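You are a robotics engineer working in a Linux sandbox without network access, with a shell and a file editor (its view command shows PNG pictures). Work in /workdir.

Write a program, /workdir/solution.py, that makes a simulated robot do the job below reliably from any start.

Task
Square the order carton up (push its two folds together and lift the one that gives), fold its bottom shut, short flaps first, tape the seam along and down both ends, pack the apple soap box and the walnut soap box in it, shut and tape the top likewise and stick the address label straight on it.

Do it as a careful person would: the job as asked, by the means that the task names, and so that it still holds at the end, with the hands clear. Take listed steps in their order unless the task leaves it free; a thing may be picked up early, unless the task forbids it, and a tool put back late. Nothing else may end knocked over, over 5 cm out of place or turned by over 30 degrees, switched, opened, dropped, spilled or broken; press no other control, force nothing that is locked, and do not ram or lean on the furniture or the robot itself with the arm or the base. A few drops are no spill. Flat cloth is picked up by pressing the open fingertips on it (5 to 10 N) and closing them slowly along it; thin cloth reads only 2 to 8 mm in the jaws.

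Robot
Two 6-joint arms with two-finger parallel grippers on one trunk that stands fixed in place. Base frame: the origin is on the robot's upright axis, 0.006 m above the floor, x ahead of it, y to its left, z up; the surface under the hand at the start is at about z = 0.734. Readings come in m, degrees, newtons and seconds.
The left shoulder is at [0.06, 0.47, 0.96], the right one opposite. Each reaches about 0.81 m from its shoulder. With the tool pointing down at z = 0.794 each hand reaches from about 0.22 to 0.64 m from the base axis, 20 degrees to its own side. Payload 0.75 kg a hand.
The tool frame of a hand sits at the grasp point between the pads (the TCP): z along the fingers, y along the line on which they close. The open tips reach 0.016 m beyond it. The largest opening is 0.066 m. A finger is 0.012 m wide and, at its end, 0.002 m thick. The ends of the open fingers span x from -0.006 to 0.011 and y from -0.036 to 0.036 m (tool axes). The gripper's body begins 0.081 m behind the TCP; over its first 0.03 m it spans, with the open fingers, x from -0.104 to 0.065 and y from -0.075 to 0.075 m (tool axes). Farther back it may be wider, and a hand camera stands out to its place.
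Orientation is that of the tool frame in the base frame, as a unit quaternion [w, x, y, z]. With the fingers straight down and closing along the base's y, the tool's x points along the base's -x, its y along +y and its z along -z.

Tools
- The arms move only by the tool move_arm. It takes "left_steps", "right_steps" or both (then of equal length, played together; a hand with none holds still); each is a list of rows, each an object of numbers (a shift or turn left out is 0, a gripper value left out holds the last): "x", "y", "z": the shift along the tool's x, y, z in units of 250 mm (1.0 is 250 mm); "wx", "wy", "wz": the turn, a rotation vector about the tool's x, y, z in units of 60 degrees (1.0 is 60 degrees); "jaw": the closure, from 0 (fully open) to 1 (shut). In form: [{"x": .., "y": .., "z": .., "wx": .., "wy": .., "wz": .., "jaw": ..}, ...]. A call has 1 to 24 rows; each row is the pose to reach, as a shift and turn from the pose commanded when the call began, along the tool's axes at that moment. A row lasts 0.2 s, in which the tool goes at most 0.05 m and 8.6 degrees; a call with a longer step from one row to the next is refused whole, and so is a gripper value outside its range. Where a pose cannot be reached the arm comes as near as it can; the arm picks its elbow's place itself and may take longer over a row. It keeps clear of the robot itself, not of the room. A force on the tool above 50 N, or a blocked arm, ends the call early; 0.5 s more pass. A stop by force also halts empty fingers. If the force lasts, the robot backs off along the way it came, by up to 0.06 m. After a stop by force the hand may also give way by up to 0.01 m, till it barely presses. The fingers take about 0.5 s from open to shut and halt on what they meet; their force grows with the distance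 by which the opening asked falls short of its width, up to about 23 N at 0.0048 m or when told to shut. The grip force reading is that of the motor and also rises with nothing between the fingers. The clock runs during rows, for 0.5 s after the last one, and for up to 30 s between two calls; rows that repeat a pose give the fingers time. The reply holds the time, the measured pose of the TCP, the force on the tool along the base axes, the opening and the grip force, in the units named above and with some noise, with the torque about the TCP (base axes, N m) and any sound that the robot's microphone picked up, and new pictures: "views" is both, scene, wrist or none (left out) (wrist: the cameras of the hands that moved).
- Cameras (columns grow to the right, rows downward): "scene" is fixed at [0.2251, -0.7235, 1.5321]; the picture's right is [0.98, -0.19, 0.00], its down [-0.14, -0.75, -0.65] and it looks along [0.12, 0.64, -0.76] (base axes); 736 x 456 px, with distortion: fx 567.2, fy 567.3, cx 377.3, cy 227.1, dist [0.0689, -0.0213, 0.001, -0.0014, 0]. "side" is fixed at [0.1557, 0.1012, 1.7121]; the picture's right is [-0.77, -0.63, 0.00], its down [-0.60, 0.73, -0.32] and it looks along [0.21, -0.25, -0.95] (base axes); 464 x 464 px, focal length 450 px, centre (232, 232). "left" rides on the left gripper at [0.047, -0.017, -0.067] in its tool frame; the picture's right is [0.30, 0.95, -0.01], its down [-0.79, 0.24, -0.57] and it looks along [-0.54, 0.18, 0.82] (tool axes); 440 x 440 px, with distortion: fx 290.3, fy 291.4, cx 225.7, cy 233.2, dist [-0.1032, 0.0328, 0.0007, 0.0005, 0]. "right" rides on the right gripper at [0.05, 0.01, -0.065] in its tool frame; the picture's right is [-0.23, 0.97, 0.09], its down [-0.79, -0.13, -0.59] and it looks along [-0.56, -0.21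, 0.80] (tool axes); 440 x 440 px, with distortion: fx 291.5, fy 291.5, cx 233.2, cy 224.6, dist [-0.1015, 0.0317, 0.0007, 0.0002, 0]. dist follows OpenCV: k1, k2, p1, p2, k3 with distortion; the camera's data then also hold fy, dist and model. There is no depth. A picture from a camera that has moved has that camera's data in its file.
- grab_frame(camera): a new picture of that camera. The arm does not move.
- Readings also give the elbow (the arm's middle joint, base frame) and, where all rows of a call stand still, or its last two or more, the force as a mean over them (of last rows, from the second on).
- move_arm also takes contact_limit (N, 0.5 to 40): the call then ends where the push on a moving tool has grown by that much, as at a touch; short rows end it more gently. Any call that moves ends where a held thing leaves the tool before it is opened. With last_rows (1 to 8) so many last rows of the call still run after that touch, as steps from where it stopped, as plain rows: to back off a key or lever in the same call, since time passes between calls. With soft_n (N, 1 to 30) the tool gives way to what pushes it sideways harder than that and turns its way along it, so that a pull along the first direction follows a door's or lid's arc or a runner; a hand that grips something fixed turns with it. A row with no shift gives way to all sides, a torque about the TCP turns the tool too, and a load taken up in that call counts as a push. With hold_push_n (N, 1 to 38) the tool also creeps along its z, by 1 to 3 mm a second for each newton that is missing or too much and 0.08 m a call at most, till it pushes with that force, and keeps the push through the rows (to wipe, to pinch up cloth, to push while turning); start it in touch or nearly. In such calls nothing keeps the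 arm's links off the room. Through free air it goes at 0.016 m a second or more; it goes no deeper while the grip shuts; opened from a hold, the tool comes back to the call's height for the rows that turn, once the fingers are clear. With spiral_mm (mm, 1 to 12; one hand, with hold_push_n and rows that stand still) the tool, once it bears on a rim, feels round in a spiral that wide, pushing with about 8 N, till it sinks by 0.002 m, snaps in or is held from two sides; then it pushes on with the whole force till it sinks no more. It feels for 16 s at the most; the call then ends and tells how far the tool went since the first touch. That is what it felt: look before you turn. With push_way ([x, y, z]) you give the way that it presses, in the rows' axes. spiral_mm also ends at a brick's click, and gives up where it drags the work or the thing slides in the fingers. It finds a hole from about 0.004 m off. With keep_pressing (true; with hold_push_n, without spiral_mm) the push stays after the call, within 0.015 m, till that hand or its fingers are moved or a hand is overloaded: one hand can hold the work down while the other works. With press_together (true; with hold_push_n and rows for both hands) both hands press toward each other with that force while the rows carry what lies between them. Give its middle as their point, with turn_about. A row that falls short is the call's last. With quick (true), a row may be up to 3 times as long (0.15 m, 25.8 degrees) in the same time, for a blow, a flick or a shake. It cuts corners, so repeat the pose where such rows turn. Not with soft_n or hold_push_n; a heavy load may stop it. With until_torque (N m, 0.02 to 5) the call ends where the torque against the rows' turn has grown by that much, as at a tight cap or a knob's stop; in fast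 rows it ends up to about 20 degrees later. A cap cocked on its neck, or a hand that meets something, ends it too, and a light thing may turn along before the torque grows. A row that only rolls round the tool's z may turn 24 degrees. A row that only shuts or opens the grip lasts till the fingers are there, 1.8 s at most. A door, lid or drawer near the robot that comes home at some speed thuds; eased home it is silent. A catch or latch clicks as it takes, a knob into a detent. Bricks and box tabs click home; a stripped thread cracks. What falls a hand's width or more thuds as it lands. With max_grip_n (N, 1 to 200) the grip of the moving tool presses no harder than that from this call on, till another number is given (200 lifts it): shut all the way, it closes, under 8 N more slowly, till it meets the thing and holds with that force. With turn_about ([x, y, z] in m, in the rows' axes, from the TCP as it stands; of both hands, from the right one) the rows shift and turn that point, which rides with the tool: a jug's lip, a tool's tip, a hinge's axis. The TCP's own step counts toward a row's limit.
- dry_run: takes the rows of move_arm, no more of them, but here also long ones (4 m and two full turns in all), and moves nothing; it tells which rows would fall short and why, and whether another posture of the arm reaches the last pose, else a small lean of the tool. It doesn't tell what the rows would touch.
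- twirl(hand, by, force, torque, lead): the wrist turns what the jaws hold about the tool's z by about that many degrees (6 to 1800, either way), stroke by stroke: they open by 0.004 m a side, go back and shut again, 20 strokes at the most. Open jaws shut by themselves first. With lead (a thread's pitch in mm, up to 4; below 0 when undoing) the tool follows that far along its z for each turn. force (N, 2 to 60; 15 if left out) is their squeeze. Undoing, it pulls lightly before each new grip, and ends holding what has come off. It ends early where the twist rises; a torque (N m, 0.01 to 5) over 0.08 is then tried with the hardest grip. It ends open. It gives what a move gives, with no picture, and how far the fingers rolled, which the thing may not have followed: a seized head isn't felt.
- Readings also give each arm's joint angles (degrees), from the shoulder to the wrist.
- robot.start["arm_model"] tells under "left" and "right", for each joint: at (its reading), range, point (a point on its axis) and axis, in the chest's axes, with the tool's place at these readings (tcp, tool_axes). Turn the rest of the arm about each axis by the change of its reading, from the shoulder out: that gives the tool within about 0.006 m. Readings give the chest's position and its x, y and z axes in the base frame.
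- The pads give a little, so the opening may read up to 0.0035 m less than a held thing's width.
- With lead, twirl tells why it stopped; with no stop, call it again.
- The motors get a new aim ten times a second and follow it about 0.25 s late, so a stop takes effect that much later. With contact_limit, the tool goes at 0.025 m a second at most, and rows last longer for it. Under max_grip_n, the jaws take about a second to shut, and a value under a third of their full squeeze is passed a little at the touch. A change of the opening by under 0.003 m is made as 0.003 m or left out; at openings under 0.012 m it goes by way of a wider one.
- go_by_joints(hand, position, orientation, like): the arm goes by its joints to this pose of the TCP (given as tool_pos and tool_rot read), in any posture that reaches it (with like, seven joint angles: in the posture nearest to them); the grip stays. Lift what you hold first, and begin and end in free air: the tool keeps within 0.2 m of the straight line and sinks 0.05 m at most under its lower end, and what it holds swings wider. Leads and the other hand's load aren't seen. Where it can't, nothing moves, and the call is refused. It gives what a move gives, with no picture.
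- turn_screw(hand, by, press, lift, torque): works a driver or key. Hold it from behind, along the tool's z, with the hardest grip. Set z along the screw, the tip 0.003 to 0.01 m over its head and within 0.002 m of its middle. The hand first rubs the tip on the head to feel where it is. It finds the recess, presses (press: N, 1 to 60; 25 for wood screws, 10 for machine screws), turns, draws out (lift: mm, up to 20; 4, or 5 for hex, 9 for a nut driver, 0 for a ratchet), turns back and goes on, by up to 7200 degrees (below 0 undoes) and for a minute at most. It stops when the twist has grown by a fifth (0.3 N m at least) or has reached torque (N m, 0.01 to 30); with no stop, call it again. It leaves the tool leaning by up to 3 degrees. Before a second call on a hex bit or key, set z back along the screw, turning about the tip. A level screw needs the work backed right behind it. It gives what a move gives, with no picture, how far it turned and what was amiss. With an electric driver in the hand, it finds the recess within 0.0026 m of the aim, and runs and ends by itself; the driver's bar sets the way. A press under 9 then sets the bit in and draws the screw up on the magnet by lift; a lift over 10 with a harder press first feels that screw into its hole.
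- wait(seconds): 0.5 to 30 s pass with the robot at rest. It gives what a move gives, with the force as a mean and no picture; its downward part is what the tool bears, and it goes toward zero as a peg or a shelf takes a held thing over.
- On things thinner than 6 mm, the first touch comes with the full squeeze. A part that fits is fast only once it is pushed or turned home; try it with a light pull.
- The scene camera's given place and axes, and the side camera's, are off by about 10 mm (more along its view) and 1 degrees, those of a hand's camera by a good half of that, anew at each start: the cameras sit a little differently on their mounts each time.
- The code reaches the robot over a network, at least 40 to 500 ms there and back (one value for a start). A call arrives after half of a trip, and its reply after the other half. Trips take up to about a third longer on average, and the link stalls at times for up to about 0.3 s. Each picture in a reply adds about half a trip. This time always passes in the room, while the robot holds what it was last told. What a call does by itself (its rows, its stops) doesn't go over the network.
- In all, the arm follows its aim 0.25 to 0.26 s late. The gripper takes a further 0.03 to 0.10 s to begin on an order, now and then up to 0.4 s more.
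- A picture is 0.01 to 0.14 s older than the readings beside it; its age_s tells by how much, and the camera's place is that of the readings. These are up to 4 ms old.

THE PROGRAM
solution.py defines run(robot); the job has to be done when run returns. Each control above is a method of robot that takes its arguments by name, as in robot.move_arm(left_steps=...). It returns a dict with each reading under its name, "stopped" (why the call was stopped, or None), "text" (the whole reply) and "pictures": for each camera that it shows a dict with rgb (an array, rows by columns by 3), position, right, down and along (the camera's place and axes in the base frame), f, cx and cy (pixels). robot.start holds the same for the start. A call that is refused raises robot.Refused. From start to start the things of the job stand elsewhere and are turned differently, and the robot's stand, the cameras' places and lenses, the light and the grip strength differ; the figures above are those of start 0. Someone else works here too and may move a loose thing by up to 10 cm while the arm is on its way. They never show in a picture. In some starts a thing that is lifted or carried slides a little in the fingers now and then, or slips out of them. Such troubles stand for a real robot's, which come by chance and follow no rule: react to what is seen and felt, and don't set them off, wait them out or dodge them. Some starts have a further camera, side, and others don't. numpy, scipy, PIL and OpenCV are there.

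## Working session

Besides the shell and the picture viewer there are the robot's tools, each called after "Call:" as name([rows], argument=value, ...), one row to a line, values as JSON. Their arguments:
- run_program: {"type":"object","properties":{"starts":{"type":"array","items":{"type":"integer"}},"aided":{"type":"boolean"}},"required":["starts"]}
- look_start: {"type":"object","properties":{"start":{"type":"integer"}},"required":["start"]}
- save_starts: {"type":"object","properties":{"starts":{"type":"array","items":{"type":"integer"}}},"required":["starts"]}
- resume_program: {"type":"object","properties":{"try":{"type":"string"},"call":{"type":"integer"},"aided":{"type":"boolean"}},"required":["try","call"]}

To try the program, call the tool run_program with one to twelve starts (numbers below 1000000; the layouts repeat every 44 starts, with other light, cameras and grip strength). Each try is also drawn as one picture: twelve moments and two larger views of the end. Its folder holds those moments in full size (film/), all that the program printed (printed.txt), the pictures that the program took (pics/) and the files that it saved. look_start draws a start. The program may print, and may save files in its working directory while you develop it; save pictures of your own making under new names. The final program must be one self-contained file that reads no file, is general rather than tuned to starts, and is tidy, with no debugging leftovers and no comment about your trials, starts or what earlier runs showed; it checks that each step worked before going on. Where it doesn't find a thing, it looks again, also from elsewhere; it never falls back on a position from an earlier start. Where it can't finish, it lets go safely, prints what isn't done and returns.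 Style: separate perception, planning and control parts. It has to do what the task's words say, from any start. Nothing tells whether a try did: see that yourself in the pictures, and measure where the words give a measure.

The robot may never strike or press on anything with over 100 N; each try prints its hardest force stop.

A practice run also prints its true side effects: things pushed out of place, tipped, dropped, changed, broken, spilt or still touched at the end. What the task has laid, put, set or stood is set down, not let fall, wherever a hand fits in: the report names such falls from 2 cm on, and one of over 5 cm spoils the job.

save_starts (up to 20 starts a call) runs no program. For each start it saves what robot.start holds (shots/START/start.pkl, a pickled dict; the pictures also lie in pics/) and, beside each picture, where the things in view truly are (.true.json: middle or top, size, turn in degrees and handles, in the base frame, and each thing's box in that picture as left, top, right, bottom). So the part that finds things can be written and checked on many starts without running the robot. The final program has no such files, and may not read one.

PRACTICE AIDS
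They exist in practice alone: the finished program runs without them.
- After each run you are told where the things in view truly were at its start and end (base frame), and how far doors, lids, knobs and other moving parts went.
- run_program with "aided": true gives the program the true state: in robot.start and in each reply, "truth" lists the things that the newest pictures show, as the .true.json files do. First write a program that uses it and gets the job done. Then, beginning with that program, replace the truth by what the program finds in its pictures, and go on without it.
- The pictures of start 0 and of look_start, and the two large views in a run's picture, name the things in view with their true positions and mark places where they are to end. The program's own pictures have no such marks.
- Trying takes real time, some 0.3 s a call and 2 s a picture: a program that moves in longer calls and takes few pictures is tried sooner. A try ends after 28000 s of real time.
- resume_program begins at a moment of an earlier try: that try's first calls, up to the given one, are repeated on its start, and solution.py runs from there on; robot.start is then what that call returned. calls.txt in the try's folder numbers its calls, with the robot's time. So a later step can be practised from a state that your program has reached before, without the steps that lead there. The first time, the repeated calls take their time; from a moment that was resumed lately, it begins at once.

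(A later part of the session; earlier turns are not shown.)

```bash
cd /workdir && cat src/70_control.py && grep -n "def shows_tape" -B2 -A 22 src/50_perception.py && cat dev/tapeprof.py && cat build.sh
```

```text
# ======================================================================================
# Control
# ======================================================================================

ROW_NAMES, ROW_UNITS = ("x", "y", "z", "wx", "wy", "wz"), np.repeat([0.25, np.pi / 3], 3)


class Arms:
    """Moves the arms along planned paths, making up for the friction and softness of their joints."""

    stuck = ()  # hands and the postures in which their motions have failed

    def __init__(self, robot, models):
        self.robot, self.reading, self.models = robot, robot.start, models
        self.aim = {hand: self.read_pose(hand) for hand in HANDS}  # the pose last commanded
        self.goal = {hand: self.joints(hand) for hand in HANDS}  # the posture that it should bring about
        self.gap = dict.fromkeys(HANDS, OPEN)
        self.force = dict.fromkeys(HANDS, np.zeros(3))
        self.load = dict.fromkeys(HANDS, Boxes())  # what is carried, in the tool's frame, from its heavy middle to its working end
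        self.weight = dict.fromkeys(HANDS, 0.0)
        self.sense = dict.fromkeys(HANDS, np.zeros(6))  # which way each joint last moved
        self.trim = dict.fromkeys(HANDS, np.zeros((2, 6)))  # the lag beyond the model's, for either sense
        self.heard = ""

    def read_pose(self, hand):
        return pose(self.reading[hand + "_tool_pos"], Rotation.from_quat(np.roll(self.reading[hand + "_tool_rot"], -1)).as_matrix())

    def joints(self, hand):
        return np.radians(np.delete(self.reading[hand + "_joint angles"], 2))

    def opening(self, hand):
        return self.reading[hand + "_finger_gap"]

    def flipped(self, hand):
        """Is the wrist bent backward?"""
        return (self.goal[hand] + self.models[hand].offsets)[4] < 0

    def give(self, hand, q, force):
        """How far the joints give when the hand bears its load and pushes with this force."""
        if not len(self.load[hand].half):
            return self.models[hand].give(q, force)
        middle, end = self.load[hand].T[[0, -1], :3, 3]
        return self.models[hand].give(q, self.weight[hand] * UP, middle) + self.models[hand].give(q, force, end)

    def posture(self, hand):
        """The joint readings, less what the joints give unseen under load."""
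        return self.joints(hand) - FLEX * self.give(hand, self.joints(hand), self.force[hand])

    def pose(self, hand):
        """Where the tool truly is."""
        return self.models[hand].forward(self.posture(hand))

    def target(self, hand):
        """Where the tool is meant to be."""
        return self.models[hand].forward(self.goal[hand])

    def spread(self, dimensions=3):
        """How much farther apart the hands are than they are meant to be, in space or seen from above."""
        return np.subtract(*(np.linalg.norm((T("left") - T("right"))[:dimensions, 3]) for T in (self.pose, self.target)))

    def boxes(self, hand):
        return self.models[hand].boxes(self.joints(hand), self.opening(hand), load=self.load[hand])

    def free(self, hand):
        return not len(self.load[hand].half) and not self.force[hand].any()

    def astray(self, hand):
        """Is the arm far from the posture that is meant?"""
        return effort(self.pose(hand), self.target(hand), 0.09, 25) > 1 or self.joints(hand)[4] * self.goal[hand][4] < -0.02

    def restate(self, hand):
        """Command the aim outright, if the robot will have it, so that the rows that follow count from a known pose."""
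        T, like = self.aim[hand], np.insert(np.degrees(self.goal[hand]), 2, 0)
        try:
            self.reading = self.robot.go_by_joints(hand=hand, position=T[:3, 3].tolist(), like=like.tolist(),
                                                   orientation=np.roll(Rotation.from_matrix(T[:3, :3]).as_quat(), 1).tolist())
        except self.robot.Refused:
            return False
        return True

    def command(self, hand, q, force, sense):
        """The pose to command so that the arm takes the posture q while the fingertips push with the force."""
        model = self.models[hand]
        trim = (self.trim[hand] * (1 + np.outer([-1, 1], sense))).sum(0) / 2
        q = np.clip(q + (1 + FLEX) * self.give(hand, q, force) - model.lag(q, sense) - trim, *(LIMITS + [0.01, -0.01]).T)
        return Arm(hand).forward(np.maximum(q, [-9, -9, 0.36, -9, -9, -9]))

    def follow(self, tracks, **options):
        """Play a track of (posture, opening, force) for each of the given hands."""
        hands, rows = list(tracks), []
        last = [(self.aim[hand], self.goal[hand], self.sense[hand]) for hand in hands]
        for states in zip(*tracks.values()):
            senses = [np.clip(sense + (q - goal) / 0.003, -1, 1) for (q, _, _), (_, goal, sense) in zip(states, last)]
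            aims = np.array([self.command(hand, q, force, sense) for hand, (q, _, force), sense in zip(hands, states, senses)])
            rows.append((aims, states, senses))
            last = [(aim, q, sense) for aim, (q, _, _), sense in zip(aims, states, senses)]
        while rows:
            before = [np.array([self.aim[hand] for hand in hands])] + [row[0] for row in rows]
            rows = [(aims, *row[1:]) for start, row in zip(before, rows) for aims in steps(start, row[0], 0.049, 8.5)]
            rows = rows[self.send(hands, rows[:24], **options):]

    def send(self, hands, rows, **call):
        """One call of move_arm; gives how many of the rows were played."""
        for k, hand in enumerate(hands):
            moves = twist(inverse(self.aim[hand]) @ np.array([aims[k] for aims, _, _ in rows])) / ROW_UNITS
            call[hand + "_steps"] = [dict(zip(ROW_NAMES, move), jaw=float(np.clip(1 - states[k][1] / OPEN, 0, 1)))
                                     for move, (_, states, _) in zip(moves.tolist(), rows)]
        self.reading = self.robot.move_arm(**call)
        self.heard += str(self.reading.get("heard"))
        stopped, cut_short = self.reading["stopped"], re.search(r"(?:stopped in|the arm can:) row (\d+)", self.reading["text"])
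        played = min(max(int(cut_short.group(1)), 1), len(rows)) if cut_short else len(rows)
        for hand, aim, state, sense in zip(hands, *rows[played - 1]):
            self.aim[hand], self.sense[hand] = self.read_pose(hand) if stopped else aim, sense
            self.goal[hand], self.gap[hand], self.force[hand] = state
        if stopped:
            trouble = stopped if "left the tool" not in stopped or any(len(self.load[hand].half) for hand in hands) else None
        elif cut_short:  # where the wrist is straight, rows can get stuck, but the joints can go on
            D("! short", [self.goal[hand][4] for hand in hands])  #D
            passed = any(abs(self.goal[hand][4]) < 0.3 for hand in hands) and all(self.restate(hand) for hand in hands)
            trouble = None if passed else "a pose is out of reach"
        else:
            trouble = "an arm is not where it should be" if any(self.astray(hand) for hand in hands) else None
        if trouble:
            for hand in hands:
                self.stuck += ((hand, self.joints(hand)),) * ("left the tool" not in trouble)
                self.aim[hand], self.goal[hand], self.force[hand] = self.read_pose(hand), self.joints(hand), np.zeros(3)
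            raise Trouble(trouble)
        return played - bool(stopped)

    def travel(self, hand, path, gap, speed=1.0):
        """Go along a path in joint space, starting and ending softly."""
        T = Arm(hand).forward(path)
        work = np.maximum(effort(T[:-1], T[1:], 0.044, 7.7), np.degrees(abs(np.diff(path, axis=0))).max(1) / 12) / speed
        count = int(work.sum()) + 3
        pace = np.minimum(np.minimum(np.arange(count) + 1, count - np.arange(count)), 3)
        marks = np.cumsum(pace) / pace.sum() * work.sum()
        rows = np.transpose([np.interp(marks, np.r_[0, np.cumsum(work)], joint) for joint in path.T])
        self.trim[hand] = self.trim[hand] * (count < 5)
        self.follow({hand: [(q, gap if 2 * k >= count - 3 else self.gap[hand], np.zeros(3)) for k, q in enumerate(rows)]})

    def play(self, motion, *phases, back=False):
        """Play a motion, or some phases of it, from where the hands are."""
        tracks = {hand: [] for hand in motion.hands}
        T, force, gap = (np.array([now(hand) for hand in motion.hands]) for now in (self.target, self.force.get, self.gap.get))
        for key in motion.keys[::-1 if back else 1]:
            if key.phase in phases or not phases:
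                way = steps(T, key.T, key.step, key.turn, key.rows)
                for part, poses in zip(np.arange(1, len(way) + 1) / len(way), way):
                    for hand, at, push, opening in zip(motion.hands, poses, force + part * (key.force - force),
                                                       gap + part * (key.gap - gap)):
                        q = self.models[hand].backward(at, self.flipped(hand))
                        if headroom(q) < -3:
                            raise Trouble(f"the {hand} arm doesn't reach")
                        tracks[hand].append((q, opening, push))
                T, force, gap = key.T, key.force, key.gap
        self.follow(tracks)

    def here(self, hands, **how):
        """A motion that begins where the hands are."""
        hands = (hands,) if isinstance(hands, str) else hands
        return Motion(hands, *([now(hand) for hand in hands] for now in (self.target, self.gap.get)),
                      force=[self.force[hand] for hand in hands], **how)

    def true_up(self, hands, tolerance=0.0012):
        """In free air: correct the command till the joints read as they should."""
        for _ in range(3):
            astray = [hand for hand in hands if effort(self.pose(hand), self.target(hand), tolerance, 1) > 1]
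            for hand in astray:
                off, sense = np.clip(self.posture(hand) - self.goal[hand], -0.07, 0.07), self.sense[hand]
                self.trim[hand] = self.trim[hand] + off * np.clip(1 + 0.6 * np.outer([-1, 1], sense), 0, 1)
                self.sense[hand] = np.where(abs(off) > 0.002, -np.sign(off), sense)
            if astray:
                self.follow({hand: [(self.goal[hand], self.gap[hand], self.force[hand])] for hand in astray})

    def catch_up(self, hands):
        """Aim as much farther on as the table's drag has held the hands back."""
        wanted = np.array([self.target(hand) for hand in hands])
        for _ in range(2):
            self.play(self.here(hands).by((wanted - [self.pose(hand) for hand in hands])[:, :3, 3] * [1, 1, 0], step=0.008))

    def start(self, motion):
        """From close by, come exactly to where a motion begins."""
        self.play(Motion(motion.hands, motion.keys[0].T, motion.keys[0].gap))
        self.true_up(motion.hands)

    def grip(self, hand, force=200):
        self.follow({hand: [(self.goal[hand], 0.0, self.force[hand])] * 6}, max_grip_n=force)

    def carry(self, hand, load, weight):
        self.load[hand], self.weight[hand] = load, weight

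    def release(self, hand, gap=OPEN):
        self.load[hand] = Boxes()
        self.follow({hand: [(self.goal[hand], gap, self.force[hand])] * 3}, max_grip_n=200)

    def wait(self, seconds):
        self.reading = self.robot.wait(seconds=seconds)
138-
139-
140:def shows_tape(wall, view):
141-    """Does the upper middle of an end wall, given by its frame, look brighter and redder than the bare card to either side?"""
142-    tones = []
143-    for places in ((-0.008, 0, 0.008), (-0.05, -0.04, 0.04, 0.05)):
144-        at = view.index(view.project(apply(wall, list(product(places, [-CARD / 2], (0.02, 0.024, 0.028, 0.032))))))
145-        if not view.clear[at].any():
146-            return False
147-        tones.append(np.median(view.tone[at][view.clear[at]], 0))
148-    D("  tape", view.name, tones[0] - tones[1])  #D
149-    return (tones[0] - tones[1]) @ (1, -1, -0.3) > 0.06
150-
151-
152-def table_edge(things, views):
153-    """The table's near edge, as a frame whose x points onto the table: the line at which the table's colour begins."""
154-    solids, table = sum((thing.solids() for thing in things), Boxes()).grown(0.006), things[0].table
155-    xs, ys, best = np.arange(0.12, 0.45, 0.005), np.arange(-0.55, 0.38, 0.015), (-1, None)
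156-    points = np.stack(np.meshgrid(xs, ys, [table]), -1).reshape(-1, 3)
157-    seen, alike = 0, 0
158-    for view in views:
159-        at = view.index(view.project(points))
160-        shown, hue = view.clear[at] & ~hidden(points, view.eye, solids), view.tone[at] @ [1, -1, 0]
161-        usual = hue[shown & (points[:, 0] > 0.36)]
162-        if len(usual) > 50:
from lib import *
import glob,re
for f in sorted(glob.glob('/workdir/runs/%s_start*/dbg.txt'%sys.argv[1])):
    L=open(f).read().split('\n'); ns=[int(l.split()[0]) for l in L if re.search('tape (left|right)',l)]; out=[]
    for e in readlog(f.split('/')[-2]):
        if 'cam' in e and e['n'] in ns:
            v=logview(e); c=Carton(0,0,0,0); vars(c).update(e['things']['carton'][1]); w=c.walls()[wall_for(e['cam'],c,SHORT)]
            S=[]
            for z in np.arange(0.0495,0.005,-0.003):
                t=[np.median(v.tone[v.index(v.project(apply(w,list(product(p,[-CARD/2],[z])))))],0) for p in ((-0.008,-.004,0,.004,0.008),(-0.05,-0.04,0.04,0.05))]
                S.append((t[0]-t[1])@(1,-1,-.3))
            S=np.array(S); out.append(e['cam'][0]+''.join('#' if s>0.45*np.sort(S)[-5] else '.' for s in S))
    print(f.split('/')[-2],*out)
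#!/bin/bash
# build.sh final | build.sh [LAST step count] [RESUME ck path] [experiment file]
cd /workdir
if [ "$1" = final ]; then cat src/*.py | grep -v '#D$' > solution.py; else
cat src/*.py dev/harness.py dev/why.py > solution.py
echo "LAST = ${1:-99}; RESUME = '/workdir/${2}'" >> solution.py
[ -n "$3" ] && cat "$3" >> solution.py
[ -n "$2" ] && python -c "
import pickle,sys
exec(open('/workdir/solution.py').read())
for f in sorted(glob.glob(RESUME.replace('@','*'))): n,k,j=pickle.load(open(f,'rb')); print(f.split('/')[-2],'resume at call',n,'step',k,'clock',j.arms.reading['clock'])"
fi
python -m py_compile solution.py && wc -l solution.py
```

```bash
cd /workdir && cat src/80_job.py src/68_places.py src/90_run.py
```

```text
# ======================================================================================
# The job
# ======================================================================================

TABLE_GUESS = 0.737
SEARCHES = {  # where on the table to search: the thing at the middle of that area, its half size, turns and step
    "carton": (LyingCarton(0.39, -0.13, -90, TABLE_GUESS), (0.22, 0.3), (42, 3.5), 0.012),
    "leaflet": (Leaflet(0.75, -0.15, -90, TABLE_GUESS), (0.2, 0.4), (40, 4), 0.012),
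    "feeder": (Feeder(0.5, 0.15, -90, TABLE_GUESS), (0.27, 0.4), (64, 8), 0.009),
    "gun": (Gun(0.46, -0.55, 10, TABLE_GUESS), (0.22, 0.22), (77, 7), 0.009),
    **{name: (Soap(0.45, 0.1, 0, TABLE_GUESS).changed(tint=tint), (0.3, 0.45), (84, 12), 0.007) for name, tint in Soap.tints.items()}}


class Worker:
    """Looking and reaching, as all steps of the job use them."""

    def __init__(self, robot):
        self.robot, self.things, self.views = robot, {}, []
        self.carried = {}  # for a hand: the name of a thing, how it lay, and the hand's pose on it
        self.calibration = Calibration(robot.start["pictures"])
        self.fixed = [name for name in self.calibration.cameras if name not in HANDS]
        self.arms = Arms(robot, self.calibration.arms)
        self.planner = Planner(self.arms, self.things)
        self.mounts = {hand: inverse(self.arms.read_pose(hand)) @ self.view(hand, robot.start).given for hand in HANDS}

    def view(self, camera, reply=None, margin=0.008):
        picture = (reply or self.robot.grab_frame(camera=camera))["pictures"][camera]
        joints, gaps = ({hand: read(hand) for hand in HANDS} for read in (self.arms.joints, self.arms.opening))
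        return self.calibration.prepare(View(camera, picture, joints, gaps), margin)

    def look(self, *hands, margin=0.008):
        return [self.view(camera, margin=margin) for camera in (*self.fixed, *hands)]

    def go(self, hand, q, gap=None):
        gap = self.arms.gap[hand] if gap is None else gap
        if abs(q - self.arms.goal[hand]).max() > 0.002 or gap != self.arms.gap[hand]:
            path = self.planner.route(hand, q, max(gap, self.arms.gap[hand]))
            self.arms.travel(hand, path, gap, 0.6 if len(self.arms.load[hand].half) else 1.0)

    def approach(self, motion):
        """Bring the hands to where a motion begins, the one whose place is free first."""
        moves = list(zip(motion.hands, (q[0] for q in motion.q), motion.keys[0].gap))
        moves.sort(key=lambda move: -self.arms.models[move[0]].boxes(*move[1:]).clearance(self.arms.boxes(OTHER[move[0]])))
        for move in moves:
            self.go(*move)

    def park(self, *hands):
        for hand in hands:
            q = np.radians([-25 if hand == "right" else 0, -62, 150, 0, 55, 0])
            if abs(q - self.arms.goal[hand]).max() > 0.01:
                self.go(hand, q)
                self.arms.restate(hand)

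    def look_at(self, hand, target, distances=(0.25, 0.4), slant=0.4, way=-UP):
        poses = self.planner.viewpoints(hand, self.mounts[hand], target, distances, slant, 250, way)
        self.approach(self.planner.choose("look there", poses, margin=0.03))
        return self.view(hand)

    def search(self, name, views):
        thing, half, turns, step = SEARCHES[name]
        table = self.things["carton"].table if self.things else TABLE_GUESS
        return locate(turned(thing.changed(table=table), *turns), views, half, step, 5)

    def showing(self, name, views):
        """The views, less the parts in which other things stand in front of this one."""
        others = sum((thing.solids() for other, thing in self.things.items() if other != name), Boxes())
        return [view.past(others, self.things[name].solids().corners().mean((0, 1))) for view in views]

    def track(self, name, *hands, **expected):
        """Find a thing where it is expected, else round about, else from other places. Gives it as it is now."""
        thing = self.things[name] = self.things[name].changed(**expected)
        self.views = self.look(*hands)
        for wide in (0, 1, 1, 2, 2):
            views = self.showing(name, self.views)
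            found = follow(thing, views, wide)
            CMP(name, found, views)  #D
            if convincing(found, views):
                self.things[name] = found
                return found
            if wide:
                free = [hand for hand in HANDS if self.arms.free(hand)]
                if not free:
                    break
                hand = min(free, key=lambda hand: np.linalg.norm(Arm(hand).shoulder - thing.place) - 0.2 * (hand in hands))
                self.park(*set(free) - {hand})
                close = self.look_at(hand, thing.solids().corners().mean((0, 1)), (0.3, 0.45))
                self.park(hand)
                self.views = [close] + self.look()
        raise Trouble(f"the {name} is not to be seen")

    def track_after(self, name, motion, **expected):
        """Find a thing where a motion should have left it."""
        T = motion.keys[-1].work.T[0] @ inverse(motion.keys[0].work.T[0]) @ self.things[name].T
        return self.track(name, *motion.hands, x=T[0, 3], y=T[1, 3], yaw=azimuth(T[:3, 0]), **expected)

    def notice_changes(self):
        """Has a loose thing gone from its place to another one that the last views show?"""
        moved = False
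        for name in {*LOOSE, "feeder"} & set(self.things):
            thing, views = self.things[name], self.showing(name, self.views)
            if not convincing(thing, views):
                found = follow(thing, views, 1)
                if convincing(found, views) and apart(found, thing) > 0.012 and agreement(found, views)[0] > 0.6:
                    D("moved!", name); CMP(name, found, views)  #D
                    self.things[name], moved = found, True
        return moved

    def reach(self, purpose, name, make, **choices):
        """Choose a motion on a thing and go to its start. Look again from there, and start anew if anything has moved."""
        for _ in range(4):
            before = self.things[name]
            motion = self.planner.choose(purpose, self.planner.options(name, before, make, **choices), [name])
            D(purpose, {k: v for k, v in motion.choice.items() if np.isscalar(v) or k == 'styles'}, motion.cost)  #D
            self.approach(motion)
            if apart(before, self.track(name, *filter(self.arms.free, motion.hands))) < 0.01 and not self.notice_changes():
                self.approach(motion)  # a hand may have gone to look
                motion = next(alternatives(make, self.things[name], **only(motion.choice)))
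                self.arms.start(motion)
                return motion
        raise Trouble(f"the {name} doesn't stay where it is")

    def holds(self, hand, thing):
        return abs(self.arms.opening(hand) + 0.001 - thing.breadth) < 0.006

    def take_hold(self, hand, name):
        self.arms.grip(hand, self.things[name].squeeze)
        if not self.holds(hand, self.things[name]):
            raise Trouble(f"the {name} is not between the fingers")

    def take(self, name, **skill):
        motion = self.reach(f"take the {name}", name, **skill)
        hand, thing = motion.hands[0], self.things[name]
        self.arms.play(motion, 0)
        self.arms.true_up([hand])
        self.take_hold(hand, name)
        self.carried[hand] = name, self.things.pop(name), motion.grip
        self.arms.carry(hand, thing.solids().at(inverse(thing.T @ motion.grip)), thing.weight)
        self.arms.play(motion, 1)

    def put_back(self, hand):
        """Lay what the hand carries where it lay, or else find where it has fallen."""
        name, thing, grip = self.carried[hand]
        if self.holds(hand, thing):
            ways = alternatives(laying, thing=close_to(thing), hand=[hand], grip=[grip])
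            motion = self.planner.choose(f"put the {name} back", ways, margin=0)
            self.approach(motion)
            self.arms.true_up([hand])
            self.arms.play(motion, 0)
            self.things[name] = motion.choice["thing"]
        else:
            motion, below = None, self.arms.pose(hand) @ inverse(grip)
            self.things[name] = thing.changed(x=below[0, 3], y=below[1, 3], yaw=azimuth(below[:3, 0]))
        del self.carried[hand]
        self.arms.release(hand, thing.gap)
        if motion:
            self.arms.play(motion, 1)

    def withdraw(self):
        """Stop pushing, let go of what is not being carried, and draw the hands back from whatever they touch."""
        with suppress(Trouble):  # a stop ends the push as well
            self.arms.play(self.arms.here(HANDS).to(force=0, rows=4))
        for hand in HANDS:
            if self.arms.free(hand) and self.arms.opening(hand) > self.arms.gap[hand] + 0.003:
                self.arms.release(hand, min(self.arms.opening(hand) + 0.02, OPEN))
            if self.arms.boxes(hand).clearance(self.planner.obstacles([hand])) < 0.015:
                self.arms.play(self.planner.retreat(hand))

    def let_go(self):
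        """From whatever the hands were doing, put down what they carry and bring them clear."""
        self.withdraw()
        self.park(*set(HANDS) - set(self.carried))
        for hand in list(self.carried):
            self.put_back(hand)
            self.park(hand)

    def calibration_views(self, hand, carton, count=7):
        """Pictures of the flat carton from postures that differ as much as they can."""
        postures = np.zeros((0, 6))
        for farthest, slant in ((0.45, 0.6), (0.55, 0.8), (0.62, 0.9), (0.7, 0.9)):
            if len(postures) < 30:
                poses = self.planner.viewpoints(hand, self.mounts[hand], carton.middle[:3, 3], (farthest - 0.17, farthest), slant, 400)
                q = np.reshape([motion.q[0][0] for motion in self.planner.feasible(poses, margin=0.05)], (-1, 6))
                postures = np.vstack([postures, q[(headroom(q) > 10) & (abs(q[:, 3]) < 1.7) & (abs(q[:, 4]) > 0.25)]])
        chosen = [postures[0]]
        for _ in range(count):
            chosen.append(postures[np.linalg.norm((postures[:, None] - chosen) * [2, 2, 2, 1, 1.5, 0.6], axis=2).min(1).argmax()])
        views = []
        for q in sorted(chosen[1:], key=lambda q: q[5]):
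            self.go(hand, q)
            views.append(self.view(hand, margin=0.025))
        self.park(hand)
        return views

    def calibrate(self):
        """Find the errors of the arms' and cameras' readings, and the table's height, from the flat carton."""
        self.things.clear()
        first = self.search("carton", [self.view(self.fixed[0], self.robot.start, 0.025)])
        self.things.update(carton=first, unexplored=Unexplored(0, 0, 0, TABLE_GUESS))
        for hand in HANDS:
            self.arms.restate(hand)
        self.park(*HANDS)
        for enough in (0.72, 0.62, 0.5):
            views = self.look(margin=0.025)
            finds = [refine(first, views[:1])] + [self.search("carton", [view]) for view in views]
            carton = max(finds, key=lambda find: max(evidence(find, [view]) for view in views) * resemblance(find, views))
            for hand in HANDS:
                views += self.calibration_views(hand, carton)
            carton = self.calibration.begin(carton, views, self.mounts)
            CMP("carton", carton, views)  #D
            if all(agreement(carton, [view for view in views if view.name == hand])[0] > enough for hand in HANDS):
                self.things["carton"] = carton
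                return views
            self.calibration.adopt(0 * self.calibration.x)
            first = carton
        raise Trouble("the flat carton is not to be found")

    def survey(self):
        """Find all the things and the table's edge, and refine the calibration on them."""
        earlier = self.calibrate()
        views, missing, table = self.look(), list(SEARCHES)[1:], self.things["carton"].table
        for scatter in (0, 0.1, 0.1):
            for hand, spots in (("left", ((0.42, 0.28), (0.42, 0.05))), ("right", ((0.46, -0.53),))):
                spots = self.planner.random.uniform(-scatter, scatter, 2) + spots
                views += [self.look_at(hand, np.array([x, y, table]), (0.4, 0.48), 0.25) for x, y in spots]
                self.park(hand)
            for name in list(missing):
                thing = self.search(name, views)
                CMP(name, thing, views)  #D
                if convincing(thing, views):
                    self.things[name] = thing
                    missing.remove(name)
            if not missing:
                break
        if set(missing) - {"leaflet"}:
            raise Trouble("not to be found: " + ", ".join(missing))
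        del self.things["unexplored"]
        things = self.calibration.improve(list(self.things.values()), earlier + views, (3, 2, 1.5, 1))
        self.things.update(zip(list(self.things), things))
        self.planner.table_edge = table_edge(things, earlier + views)
        D("edge", self.planner.table_edge[:2, [0, 3]].ravel())  #D


# ======================================================================================
# Planning: where things are to be
# ======================================================================================

LOOSE = ("gun", *Soap.tints)
WORK_AREA = Boxes.spanning((0.2, 0.54, -0.27, 0.15, 0, 0.19), (0.2, 0.48, -0.38, 0.23, 0, 0.04))


def room_from(thing, zones):
    return min(thing.solids().clearance(zone, 0.07).min() for zone in zones)


def squaring_places(planner, carton):
    """Places for the flat carton, the most promising first."""
    needs = Boxes.spanning((-0.2, -0.11, -0.08, 0.03, 0, 0.1), (0.26, 0.35, -0.04, 0.04, 0, 0.15), (-0.13, 0.26, -0.13, 0.13, 0, 0.15))
    goals = [carton.changed(x=x, y=y, yaw=yaw)
             for x, y, yaw in product(np.arange(0.3, 0.5, 0.02), np.arange(-0.26, 0.05, 0.02), (-87, -78))]
    T, furniture = np.array([goal.T for goal in goals]), planner.furniture(["carton"])
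    costs = sum(weight * (0.02 - needs[k:k + 1].at(T).clearance(furniture, 0.02)) for k, weight in enumerate((15, 40, 60)))
    costs += 25 * np.maximum(np.linalg.norm((T @ [-LENGTH / 2, 0, 0, 1])[:, :2] - Arm("left").shoulder[:2], axis=1) - 0.6, 0)
    costs += [3 * apart(goal, carton) + 0.5 * softness(goal) + 200 * max(0.07 - planner.on_table(goal.walls()[:, :3, 3]), 0)
              for goal in goals]
    return [carton] + [goals[k] for k in np.argsort(costs)[:50]]


def can_stand_up(planner, carton, shift=0.0):
    """Can the carton be stood up when it lies squared, and so much farther to the left?"""
    lying = carton.moved(-shift * carton.T[:3, 0]).changed(corner=carton.corner if carton.corner > 60 else 85)
    goals = [Carton(lying.x, lying.y + far, lying.yaw + 180 + turn, lying.table) for far, turn in ((0, 0), (0.04, 5))]
    return bool(planner.best_on("carton", lying, goal=goals, **STANDING_UP))


def shoving_plan(planner, carton):
    """A motion that brings the lying carton to where it can be stood up, if there is one."""
    for far in sorted(np.arange(-0.07, 0.22, 0.02), key=abs):
        if all(can_stand_up(planner, carton, far + off) for off in (-0.01, 0.01)):
            hand, spot = "right" if far > 0 else "left", (np.sign(far) * (LENGTH / 2 + 0.008), 0, 0.04)
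            motion = planner.best_on("carton", carton, hand=[hand], spot=[spot], way=[-far * carton.T[:3, 0]], gap=[OPEN], **SHOVING)
            if motion:
                return motion
    return None


def nudging_plan(planner, feeder):
    """Where the feeder leaves no room for packing: a motion that pushes it back a little by its corner."""
    corner = (0.051, -0.041, 0.028)
    if room_from(Carton(0.32, -0.04, 95, feeder.table), [feeder.solids()]) < 0.008:
        way = 0.032 * level(feeder.place - apply(feeder.T, corner))
        return planner.best_on("feeder", feeder, hand=HANDS, spot=[corner], way=[way], gap=[0.022], **SHOVING)
    return None


def squaring_plan(planner, carton):
    """The motions that slide the flat carton to a good place, if need be, and square it up there. Where one slide
    doesn't do, it is just a slide or a shove toward such a place."""
    def slide(goal):
        return planner.best_on("carton", carton, goal=[goal], **SLIDING_FLAT)

    def afterward(goal):
        """The cost of standing the carton up, which squaring will have drawn some centimetres to the right."""
        return next((cost for cost, shifts in ((0, (-0.06, -0.025)), (0.8, (-0.01, 0.01)), (1.5, (0.04, 0.06)), (3, (-0.07, -0.05)))
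                     if all(can_stand_up(planner, goal, shift) for shift in shifts)), 6)

    plans, good, as_good_as_there = {}, [], 0.011 * bool(planner.best_on("carton", carton, **SQUARING))
    for goal in squaring_places(planner, carton):
        motions = [planner.best_on("carton", goal.moved(off * Y), **SQUARING) for off in (-0.004, 0.012)]
        if all(motions) and apart(goal, carton) > as_good_as_there:
            good.append(goal)
            motions.insert(0, slide(goal))
        if all(motions):
            plans[motions[-2].cost + motions[-1].cost + 1.6 * (goal in good) + afterward(goal.moved(0 * X, -3))] = motions
        if len(good) == 16 or min(plans, default=np.inf) < (6.4, 8, 8, 11)[min(len(good), 3)]:
            break
    if plans:
        return plans[min(plans)]
    for part, goal in product((0.5, 0.25), good[:4]):
        motion = slide(carton.moved(part * (goal.place - carton.place), part * (goal.yaw - carton.yaw)))
        if motion:
            return [motion]
    hand = "right" if carton.y < -0.15 else "left"
    spot = apply(inverse(carton.T), carton.sides()[HANDS.index(hand)]) * (1.04, 0, 0) + 0.004 * UP
    shoves = planner.options("carton", carton, hand=[hand], spot=[spot], way=[0.07 * Arm(hand).sign * Y], gap=[OPEN], **SHOVING)
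    return [planner.choose("get the carton to where it can be squared up", shoves, ("carton", *HANDS))]


def well_placed(planner, name, thing, zones, margin):
    """Is a loose thing clear of the zones and the work area, and can it be taken from there when it is needed?"""
    area = WORK_AREA.at(pose([thing.table * UP]))
    taking = dict(TAKING_GUN, lean=[42]) if name == "gun" else TAKING_SOAP
    return room_from(thing, (area, *zones)) > margin and bool(planner.keeping_clear(area[:1]).best_on(name, thing, margin, **taking))


def free_places(planner, name):
    """Places on the table for a loose thing, the nearest first."""
    thing, furniture = planner.things[name], planner.furniture([name])
    if name == "gun":
        places = [thing.moved(by, turn) for *by, turn in product(spread(0.12, 0.02), np.arange(-0.16, 0.03, 0.02), spread(30, 15))]
    else:
        places = [thing.changed(x=x, y=y, yaw=thing.yaw + turn)
                  for x, y, turn in product(np.arange(0.28, 0.58, 0.04), np.arange(0.07, 0.4, 0.04), spread(90, 45))]
    for place in sorted(places, key=partial(apart, thing)):
        if room_from(place, [furniture]) > 0.025 and planner.on_table(apply(place.T, place.hold)) > 0.055:
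            yield place.changed(cost=2 * apart(thing, place))


def close_to(thing):
    places = [thing.moved(by, turn) for *by, turn in product(spread(0.015, 0.015), spread(0.015, 0.015), spread(10, 10))]
    return [place.changed(cost=30 * apart(thing, place)) for place in places]


def moving_plan(planner, name, goals):
    """A motion that brings a loose thing to one of the goals, if there is one. The tape gun stays on the table."""
    thing, goals, skill = planner.things[name], list(goals), MOVING_GUN if name == "gun" else MOVING_SOAP
    for hand in skill["hand"]:
        grasps = planner.feasible(planner.options(name, thing, **dict(skill, hand=[hand], goal=[thing])), (name, *HANDS))
        for grasp in sorted(grasps, key=lambda grasp: grasp.cost)[:6]:
            choices = dict(only(grasp.choice), goal=goals, height=skill["height"] + [0.045, 0.09] * (name != "gun"))
            motion = planner.best_on(name, thing, make=moving, **choices)
            if motion:
                return motion
    return None


def tidying_plans(planner, zones):
    """Gives names of loose things that are not well placed, with motions, or None, that would help: first those that
    bring them to a good place, then those that bring, push or drag them to where the left hand can get at them."""
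    def in_the_open(soap):
        return planner.best_on(name, soap, 0.012, goal=[soap], **MOVING_SOAP_PLAINLY)

    def within_reach(soap):
        return planner.best_on(name, soap, 0.008, goal=[soap], **dict(MOVING_SOAP, hand=["left"]))

    astray = [name for name, thing in planner.things.items() if name in LOOSE and not well_placed(planner, name, thing, zones, 0.01)]
    soaps = {name: planner.things[name] for name in astray if name != "gun"}
    for margin, name in product((0.024, 0.014), sorted(astray, key=lambda name: -planner.things[name].y)):
        good = list(islice((place for place in free_places(planner, name) if well_placed(planner, name, place, zones, margin)), 48))
        yield name, moving_plan(planner, name, good[::1 + len(good) // 17])
    for name, soap in soaps.items():
        nearer = (place for place in free_places(planner, name) if (place.place - soap.place) @ heading(140) > 0.05)
        yield name, moving_plan(planner, name, islice(filter(in_the_open, nearer), 16))
    for handy, (skill, step), (name, soap) in product((in_the_open, within_reach), ((PUSHING, 90), (DRAGGING, 15)), soaps.items()):
        goals = (soap.moved(far * heading(soap.yaw + way)) for far in (0.03, 0.06, 0.1, 0.15) for way in range(0, 360, step))
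        motions = (planner.best_on(name, soap, goal=[goal], **skill) for goal in goals if planner.on_table(goal.place) > 0.04)
        if not handy(soap):
            yield name, next((motion for motion in motions if motion and handy(motion.choice["goal"])), None)


def flipped(carton):
    return Carton(carton.x, carton.y, carton.yaw, carton.table).changed(below=90.0, corner=180 - carton.corner)


def flipping_in_place(carton, **how):
    return handling(carton, goal=flipped(carton), **how)


class Station:
    """A place for the carton at which certain motions can be done. It lies round about x, y and the seam's azimuth."""

    def __init__(self, x, y, azimuth, *skills):
        self.usual, self.skills = np.array([x, y, azimuth]), skills

    def cost(self, planner, carton, skills=None):
        planner, total = planner.given(carton=carton), 0.0
        for skill in skills or self.skills:
            name = "feeder" if skill is TAKING_LABEL else "carton"
            motion = planner.best_on(name, planner.things[name], **skill)
            if not motion:
                return np.inf
            total += motion.cost
        return total

    def find(self, planner, carton, after, way):
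        """The best place to which the carton can be brought this way, or else one part of the way to it; after is its
        shape from then on."""
        offsets = np.array(list(product(spread(0.1, 0.025), spread(0.1, 0.025), spread(16, 8))))
        now, furniture = np.r_[carton.middle[:2, 3], azimuth(seam_of(carton)[1])], planner.furniture(["carton"])

        def goal(k, part=1.0):
            return after.changed(**dict(zip(("x", "y", "yaw"), now + part * (self.usual + offsets[k] - now))))

        @lru_cache(None)
        def roughly(k):
            there = goal(k)
            room, inside = there.solids().clearance(furniture, 0.05), planner.on_table(there.walls()[:, :3, 3])
            cost = np.linalg.norm(offsets[k] / (0.06, 0.04, 14)) + 30 * (0.05 - room) + 60 * max(0.025 - inside, 0)
            return np.inf if room < 0.012 or inside < -0.025 else cost

        @lru_cache(None)
        def closely(k):
            cost = roughly(k) + (roughly(k) < np.inf and 0.5 * self.cost(planner, goal(k)))
            os.environ.get("WHY") and D("  station", goal(k).place[:2], goal(k).yaw, cost, WHYST(self, planner, carton, goal(k), way))  #D
            return cost

        for part in (1.0, 0.6, 0.3, 0.0):
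            places = (k for k in sorted(range(len(offsets)), key=roughly) if closely(k) < np.inf)
            costs = ((closely(k) + 0.5 * self.cost(planner, carton, [dict(way, goal=[goal(k, part)])]), k) for k in places)
            found = list(islice((entry for entry in costs if entry[0] < np.inf), 3))
            if found:
                return goal(min(found)[1], part)
        raise Trouble("no place to work on the carton")


FOLDING_STATION = Station(0.39, -0.05, 112, FOLDING[SHORT])
TAPING_STATION = Station(0.42, -0.095, 138, dict(TAPING, held=[HeldGun(49)], first=[90], last=[28]), HOLDING_ASTRIDE, HOLDING_ASIDE)
SHUTTING_STATION = Station(*TAPING_STATION.usual, *TAPING_STATION.skills, *(FOLDING[flap,] for flap in LONG))
FLIPPING_STATION = Station(0.39, -0.055, 100, dict(LIFTING, make=flipping_in_place, turn=(180, -180)))
PACKING_STATION = Station(0.37, -0.02, 108, *(dict(PACKING, hand=["left"], slot=[slot]) for slot in (-1, 1)))
LABEL_STATION = Station(0.38, -0.13, 140, TAKING_LABEL, *(dict(LAYING_LABEL, grip=[label_grip(-50, roll)]) for roll in (1, -1)))


def run(robot):
    job = Job(robot)

    def succeeds(*actions):
        try:
            for action in actions:
                action()
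        except Exception as trouble:  # whatever has gone wrong, the hands must end up clear
            D(traceback.format_exc())  #D
            print("Trouble:", trouble)
            return False
        return True

    for k, (_, step) in enumerate(job.steps()):
        if not succeeds(step) and not any(succeeds(job.recover, step) for _ in range(5)):
            succeeds(job.let_go) or succeeds(job.withdraw)
            print("Not done:", "; ".join(words for words, _ in job.steps()[k:]))
            return
    print("The carton is packed, taped and labelled.")
```

```bash
cd /workdir; for r in 100_start104 100_start109 107_start119; do echo == $r; grep -n "roller\|held\|true middle\|tape " runs/$r/dbg.txt | head -24; done; cat dev/calls.py; cat dev/harness.py
```

```text
== 100_start104
64:189 348s ===== 5 shut and tape the bottom
100:284 491s held -0.041 0.026 51.736 -0.016 [array([ 0.68, 80.  ]), array([ 0.64, 83.  ]), array([0., 0.])] 0.9106
101:284 491s   true middle [ 5.  6. -1.]
107:302 520s   roller 1 [-85.  22.  -3.] behind -0.01 pull 1.2
109:303 524s   roller 2 [-17.  22.  -1.] behind -0.003 pull 1.2
112:311 543s   roller 3 [139. -17.   3.] behind -0.003 pull 1.2
114:312 546s   roller 4 [125. -53.   6.] behind 0.001 pull 1.2
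117:331 591s   tape left [ 0.062 -0.128 -0.742]
118:335 600s   tape right [ 0.072 -0.078 -0.309]
169:468 812s ===== 10 shut and tape the top
207:566 951s held -0.041 0.026 54.797 -0.016 [array([ 0.74, 91.  ]), array([ 0.65, 80.  ]), array([0., 0.])] 0.954
208:566 951s   true middle [ 3.  5. -2.]
214:579 973s   roller 1 [-86.  14.   0.] behind -0.011 pull 1.2
216:580 978s   roller 2 [-16.  15.   1.] behind -0.004 pull 1.2
220:592 1001s   roller 3 [140. -16.   3.] behind -0.002 pull 1.2
222:593 1005s   roller 4 [125. -43.   6.] behind 0.003 pull 1.2
225:612 1049s   tape left [ 0.03  -0.156 -0.817]
226:616 1059s   tape right [ 0.083 -0.107 -0.524]
243:679 1179s ===== 13 leave the tape gun as it lay
== 100_start109
64:185 370s ===== 5 shut and tape the bottom
100:284 546s held -0.039 0.026 54.151 -0.017 [array([ 0.53, 72.  ]), array([0., 0.]), array([ 0.67, 12.  ])] 0.04715
101:284 546s   true middle [ 2.  6. -3.]
107:301 577s   roller 1 [-85.  14.  -2.] behind -0.011 pull 1.2
109:302 582s   roller 2 [-17.  17.  -0.] behind -0.003 pull 1.2
113:312 605s   roller 3 [141. -18.   2.] behind -0.004 pull 1.2
115:313 609s   roller 4 [124. -55.   5.] behind -0.001 pull 1.2
118:335 664s   tape left [ 0.036 -0.138 -0.523]
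119:340 678s   tape right [ 0.072 -0.057 -0.156]
170:478 926s ===== 10 shut and tape the top
207:577 1091s held -0.041 0.026 53.771 -0.017 [array([ 0.69, 79.  ]), array([0., 0.]), array([ 0.43, 10.  ])] 0.236
208:577 1091s   true middle [ 1.  6. -3.]
214:592 1119s   roller 1 [-86.  16.  -1.] behind -0.011 pull 1.2
216:593 1124s   roller 2 [-16.  16.   1.] behind -0.004 pull 1.2
220:604 1149s   roller 3 [139. -15.   3.] behind -0.001 pull 1.2
222:605 1153s   roller 4 [122. -44.   6.] behind 0.002 pull 1.2
225:626 1204s   tape left [ 0.082 -0.089 -0.482]
226:630 1215s   tape right [ 0.058 -0.139 -0.562]
244:693 1348s ===== 13 leave the tape gun as it lay
== 107_start119
66:193 393s ===== 5 shut and tape the bottom
102:293 554s held -0.036 0.028 55.808 -0.018 [array([ 0.55, 59.  ]), array([0.43, 7.  ]), array([0., 0.])] 0.1602
103:293 554s   true middle [ 6.  2. -1.]
109:310 584s   roller 1 [-85.  18.  -1.] behind -0.011 pull 1.2
111:311 589s   roller 2 [-16.  19.   2.] behind -0.004 pull 1.2
115:322 612s   roller 3 [140. -16.   2.] behind -0.002 pull 1.2
117:323 616s   roller 4 [125. -53.   4.] behind 0.001 pull 1.2
120:345 670s   tape left [ 0.022 -0.1   -0.388]
121:350 683s   tape right [ 0.05  -0.104 -0.37 ]
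178:508 963s ===== 10 shut and tape the top
214:601 1124s held -0.04 0.028 55.412 -0.018 [array([ 0.56, 86.  ]), array([0.26, 3.  ]), array([0., 0.])] 0.11163
215:601 1124s   true middle [ 2.  2. -0.]
221:617 1154s   roller 1 [-86.  15.  -0.] behind -0.011 pull 1.2
223:618 1159s   roller 2 [-15.  14.   3.] behind -0.005 pull 1.2
226:628 1181s   roller 3 [140. -16.   4.] behind -0.002 pull 1.2
228:629 1185s   roller 4 [123. -42.   6.] behind 0.004 pull 1.2
231:648 1230s   tape left [ 0.016 -0.146 -0.535]
232:652 1241s   tape right [ 0.034 -0.118 -0.402]
249:710 1367s ===== 13 leave the tape gun as it lay
from lib import *
run,a,b=sys.argv[1],int(sys.argv[2]),int(sys.argv[3]); x=None
for e in readlog(run):
    if 'cam' in e: cal=Calibration(e['cams']); cal.adopt(e['cal']); x=1
    elif a<=e['n']<=b and x:
        r=e['read']; print(e['n'],'%.0f'%r['clock'],*[(h[0],cal.arms[h].forward(np.radians(np.delete(r[h+'_joint angles'],2)))[:3,3].round(3).tolist(),r[h+'_wrist_force'],r[h+'_finger_gap']) for h in e['hands'] or HANDS],(r['stopped'] or '')[:60])


# ---- dev harness ----
import pickle, sys, types, traceback, time, glob, os
np.set_printoptions(precision=3, suppress=True, linewidth=200)
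_m = types.ModuleType('sol'); sys.modules['sol'] = _m
for _k, _v in list(globals().items()):
    if isinstance(_v, type) and _v.__module__ == Worker.__module__ or _k == 'Worker': setattr(_m, _k, _v)
for _v in list(vars(_m).values()):
    if isinstance(_v, type): _v.__module__ = 'sol'
class Proxy:
    def __init__(s, r): s.r = r; s.start = r.start; s.Refused = r.Refused; s.n = 0; s.truth = {}; s.fresh = set(); s.note(r.start); s.job = None; s.log = open('log.pkl', 'wb'); s.nv = 0
    def note(s, r):
        for t in r.get('truth') or []: n = t['name'].replace('order carton ', ''); s.truth[n] = t; s.fresh.add(n)
    def __getattr__(s, name):
        def call(**k):
            s.n += 1; r = getattr(s.r, name)(**k)
            if name != 'grab_frame': s.fresh = set()
            s.note(r); a = s.job.arms
            if name == 'grab_frame':
                c = k['camera']; pic = dict(r['pictures'][c]); pic['rgb'] = cv2.imencode('.png', pic['rgb'], [cv2.IMWRITE_PNG_COMPRESSION, 1])[1]
                e = dict(n=s.n, cam=c, pic=pic, truth=r.get('truth'), read={k: v for k, v in a.reading.items() if k not in ('pictures', 'text', 'truth')}, force=dict(a.force), things={n: (type(t).__name__, vars(t)) for n, t in s.job.things.items()}, cal=s.job.calibration.x, seats=getattr(s.job.calibration, 'seats', None), cams=s.job.calibration.cameras)
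            else:
                e = dict(n=s.n, call=name, read={k: v for k, v in r.items() if k not in ('pictures', 'truth')}, hands=[h for h in HANDS if h + '_steps' in k])
                if r.get('stopped') or r.get('heard'): D('!', r.get('stopped') or '', r.get('heard') or '')
            pickle.dump(e, s.log); s.log.flush()
            return r
        return call
_dbg = None
def D(*a):
    _dbg.write('%d %.0fs ' % (PX.n, PX.job.arms.reading['clock']) + ' '.join(str(np.round(x, 3) if isinstance(x, float) else x) for x in a) + '\n'); _dbg.flush()
def TR(tag=''):
    T = PX.truth; S = sorted(PX.fresh)
    D('  >>', tag, ' '.join(''.join(w[0] for w in n.replace('back', 'K').split()) + '=%.0f' % T[n]['now'] for n in S if abs(T[n].get('now', 0)) > 2 and n not in ('back wall', 'right wall')), *[(n[:8], T[n]['centre'], T[n].get('yaw'), T[n].get('tilt')) for n in SHOW if n in S])
def ST(*hands):
    a = PX.job.arms
    for h in hands or HANDS: D('  ', h[0], a.pose(h)[:3, 3], 'err', ((a.pose(h) - a.target(h))[:3, 3] * 1e3).round(), '%.0fdeg' % effort(a.pose(h), a.target(h), 9, 1), 'F', a.reading[h + '_wrist_force'], 'gap', a.opening(h))
def DRAW(tag, views, *things):
    ims = []
    for v in views:
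        im = v.rgb.copy(); im[~v.clear, 2] = im[~v.clear, 2] // 2 + 70; P = np.vstack([t.outline().points[v.sees(t.outline(), t.solids())] for t in things]); u = v.project(P)
        u = u if len(u) else np.zeros((1, 2)); lo, hi = np.clip(u.min(0) - 25, 0, v.size - 60).astype(int), np.clip(u.max(0) + 25, 60, v.size).astype(int); sc = 500 / (hi - lo).max()
        im = cv2.warpAffine(im, np.array([[sc, 0, -sc * lo[0]], [0, sc, -sc * lo[1]]]), (500, 500), flags=cv2.INTER_CUBIC)
        for p in (u - lo) * sc:
            if abs(p).max() < 3000: cv2.circle(im, tuple((p * 8).astype(int)), 7, (0, 255, 0), -1, cv2.LINE_AA, 3)
        cv2.putText(im, '%d %s' % (PX.n, tag), (3, 15), 0, .5, (255, 255, 255)); ims.append(im)
    cv2.imwrite('d%03d_%s.jpg' % (PX.n, tag), np.hstack(ims)[:, :, ::-1])
TRUE = {'carton': 'order carton', 'feeder': 'label feeder', 'gun': 'red tape gun', 'apple': 'apple soap box', 'walnut': 'walnut soap box', 'label': 'address label'}
def CMP(name, t, views):
    g = PX.truth.get(TRUE.get(name)); o = ''
    if g and (TRUE[name] in PX.fresh or name == 'feeder'):
        C = t.solids().T[[0, 2], :3, 3] if name == 'carton' else [t.place + UP * g['size'][2] / 2]
        o = ('err', min(((c - g['centre']) * 1e3 for c in C), key=np.linalg.norm).round(), '%.1f' % wrap(t.yaw - g['yaw'], 180))
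    D('  see', name, {k: round(float(v), 3 if k in 'xytable' else 1) for k, v in vars(t).items() if np.isscalar(v)}, 'agr', [(round(float(a), 2), int(n)) for a, n in (agreement(t, [v]) for v in views)], 'res %.2f' % resemblance(t, views), *o); DRAW(name, views, t)
def CK(tag):
    j = PX.job; keep = j.robot; j.robot = j.arms.robot = None; views = vars(j).pop('views', None)
    pickle.dump((PX.n, STEP[0], j), open('ck_%s.pkl' % tag, 'wb')); j.robot = j.arms.robot = keep; D('CK', tag)
    if views is not None: j.views = views
SHOW = ['order carton']; STEP = [0]; TRIES = 6
def run(robot):
    global PX, _dbg
    PX = Proxy(robot); _dbg = open('dbg.txt', 'w'); first = 0; t0 = time.process_time()
    if robot.start['clock'] > 0:
        PX.n, first, job = pickle.load(open(RESUME.replace('@', os.getcwd().split('_start')[-1]), 'rb')); job.robot = job.arms.robot = PX
        assert abs(job.arms.reading['clock'] - robot.start['clock']) < 40, (job.arms.reading['clock'], robot.start['clock'])
        if 'left_tool_pos' in robot.start: job.arms.reading = robot.start
    else: job = Job(PX)
    PX.job = job; STEP[0] = first
    try:
        for k, (words, step) in list(enumerate(job.steps()))[first:LAST]:
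            STEP[0] = k; D('=====', k, words)
            for attempt in range(TRIES):
                try:
                    if attempt: job.recover(); CK('%dr%d' % (k, attempt))
                    step(); break
                except (Trouble, robot.Refused) as e:
                    if attempt == TRIES - 1: raise
                    D('TROUBLE', repr(e), [l.name for l in traceback.extract_tb(e.__traceback__)][1:]); print('step', k, repr(e)[:100]); job.look(); TR()
            STEP[0] = k + 1; CK(str(k + 1))
        if 'experiment' in globals(): experiment(job)
    except Exception as e:
        D(traceback.format_exc()); print('FAILED in step', STEP[0], repr(e)[:150])
    import resource; print('clock %.0f calls %d cpu %.0f MB %d' % (job.arms.reading['clock'], PX.n, time.process_time() - t0, resource.getrusage(0).ru_maxrss / 1024))
def STEPWISE(job, motion, *phases, every=1, cams=('scene',)):
    keys = [k for k in motion.keys if k.phase in phases or not phases]
    for i in range(0, len(keys), every):
        m = copy.copy(motion); m.keys = keys[i:i + every]; job.arms.play(m); ST(*motion.hands); [job.view(c) for c in cams]; TR()
```

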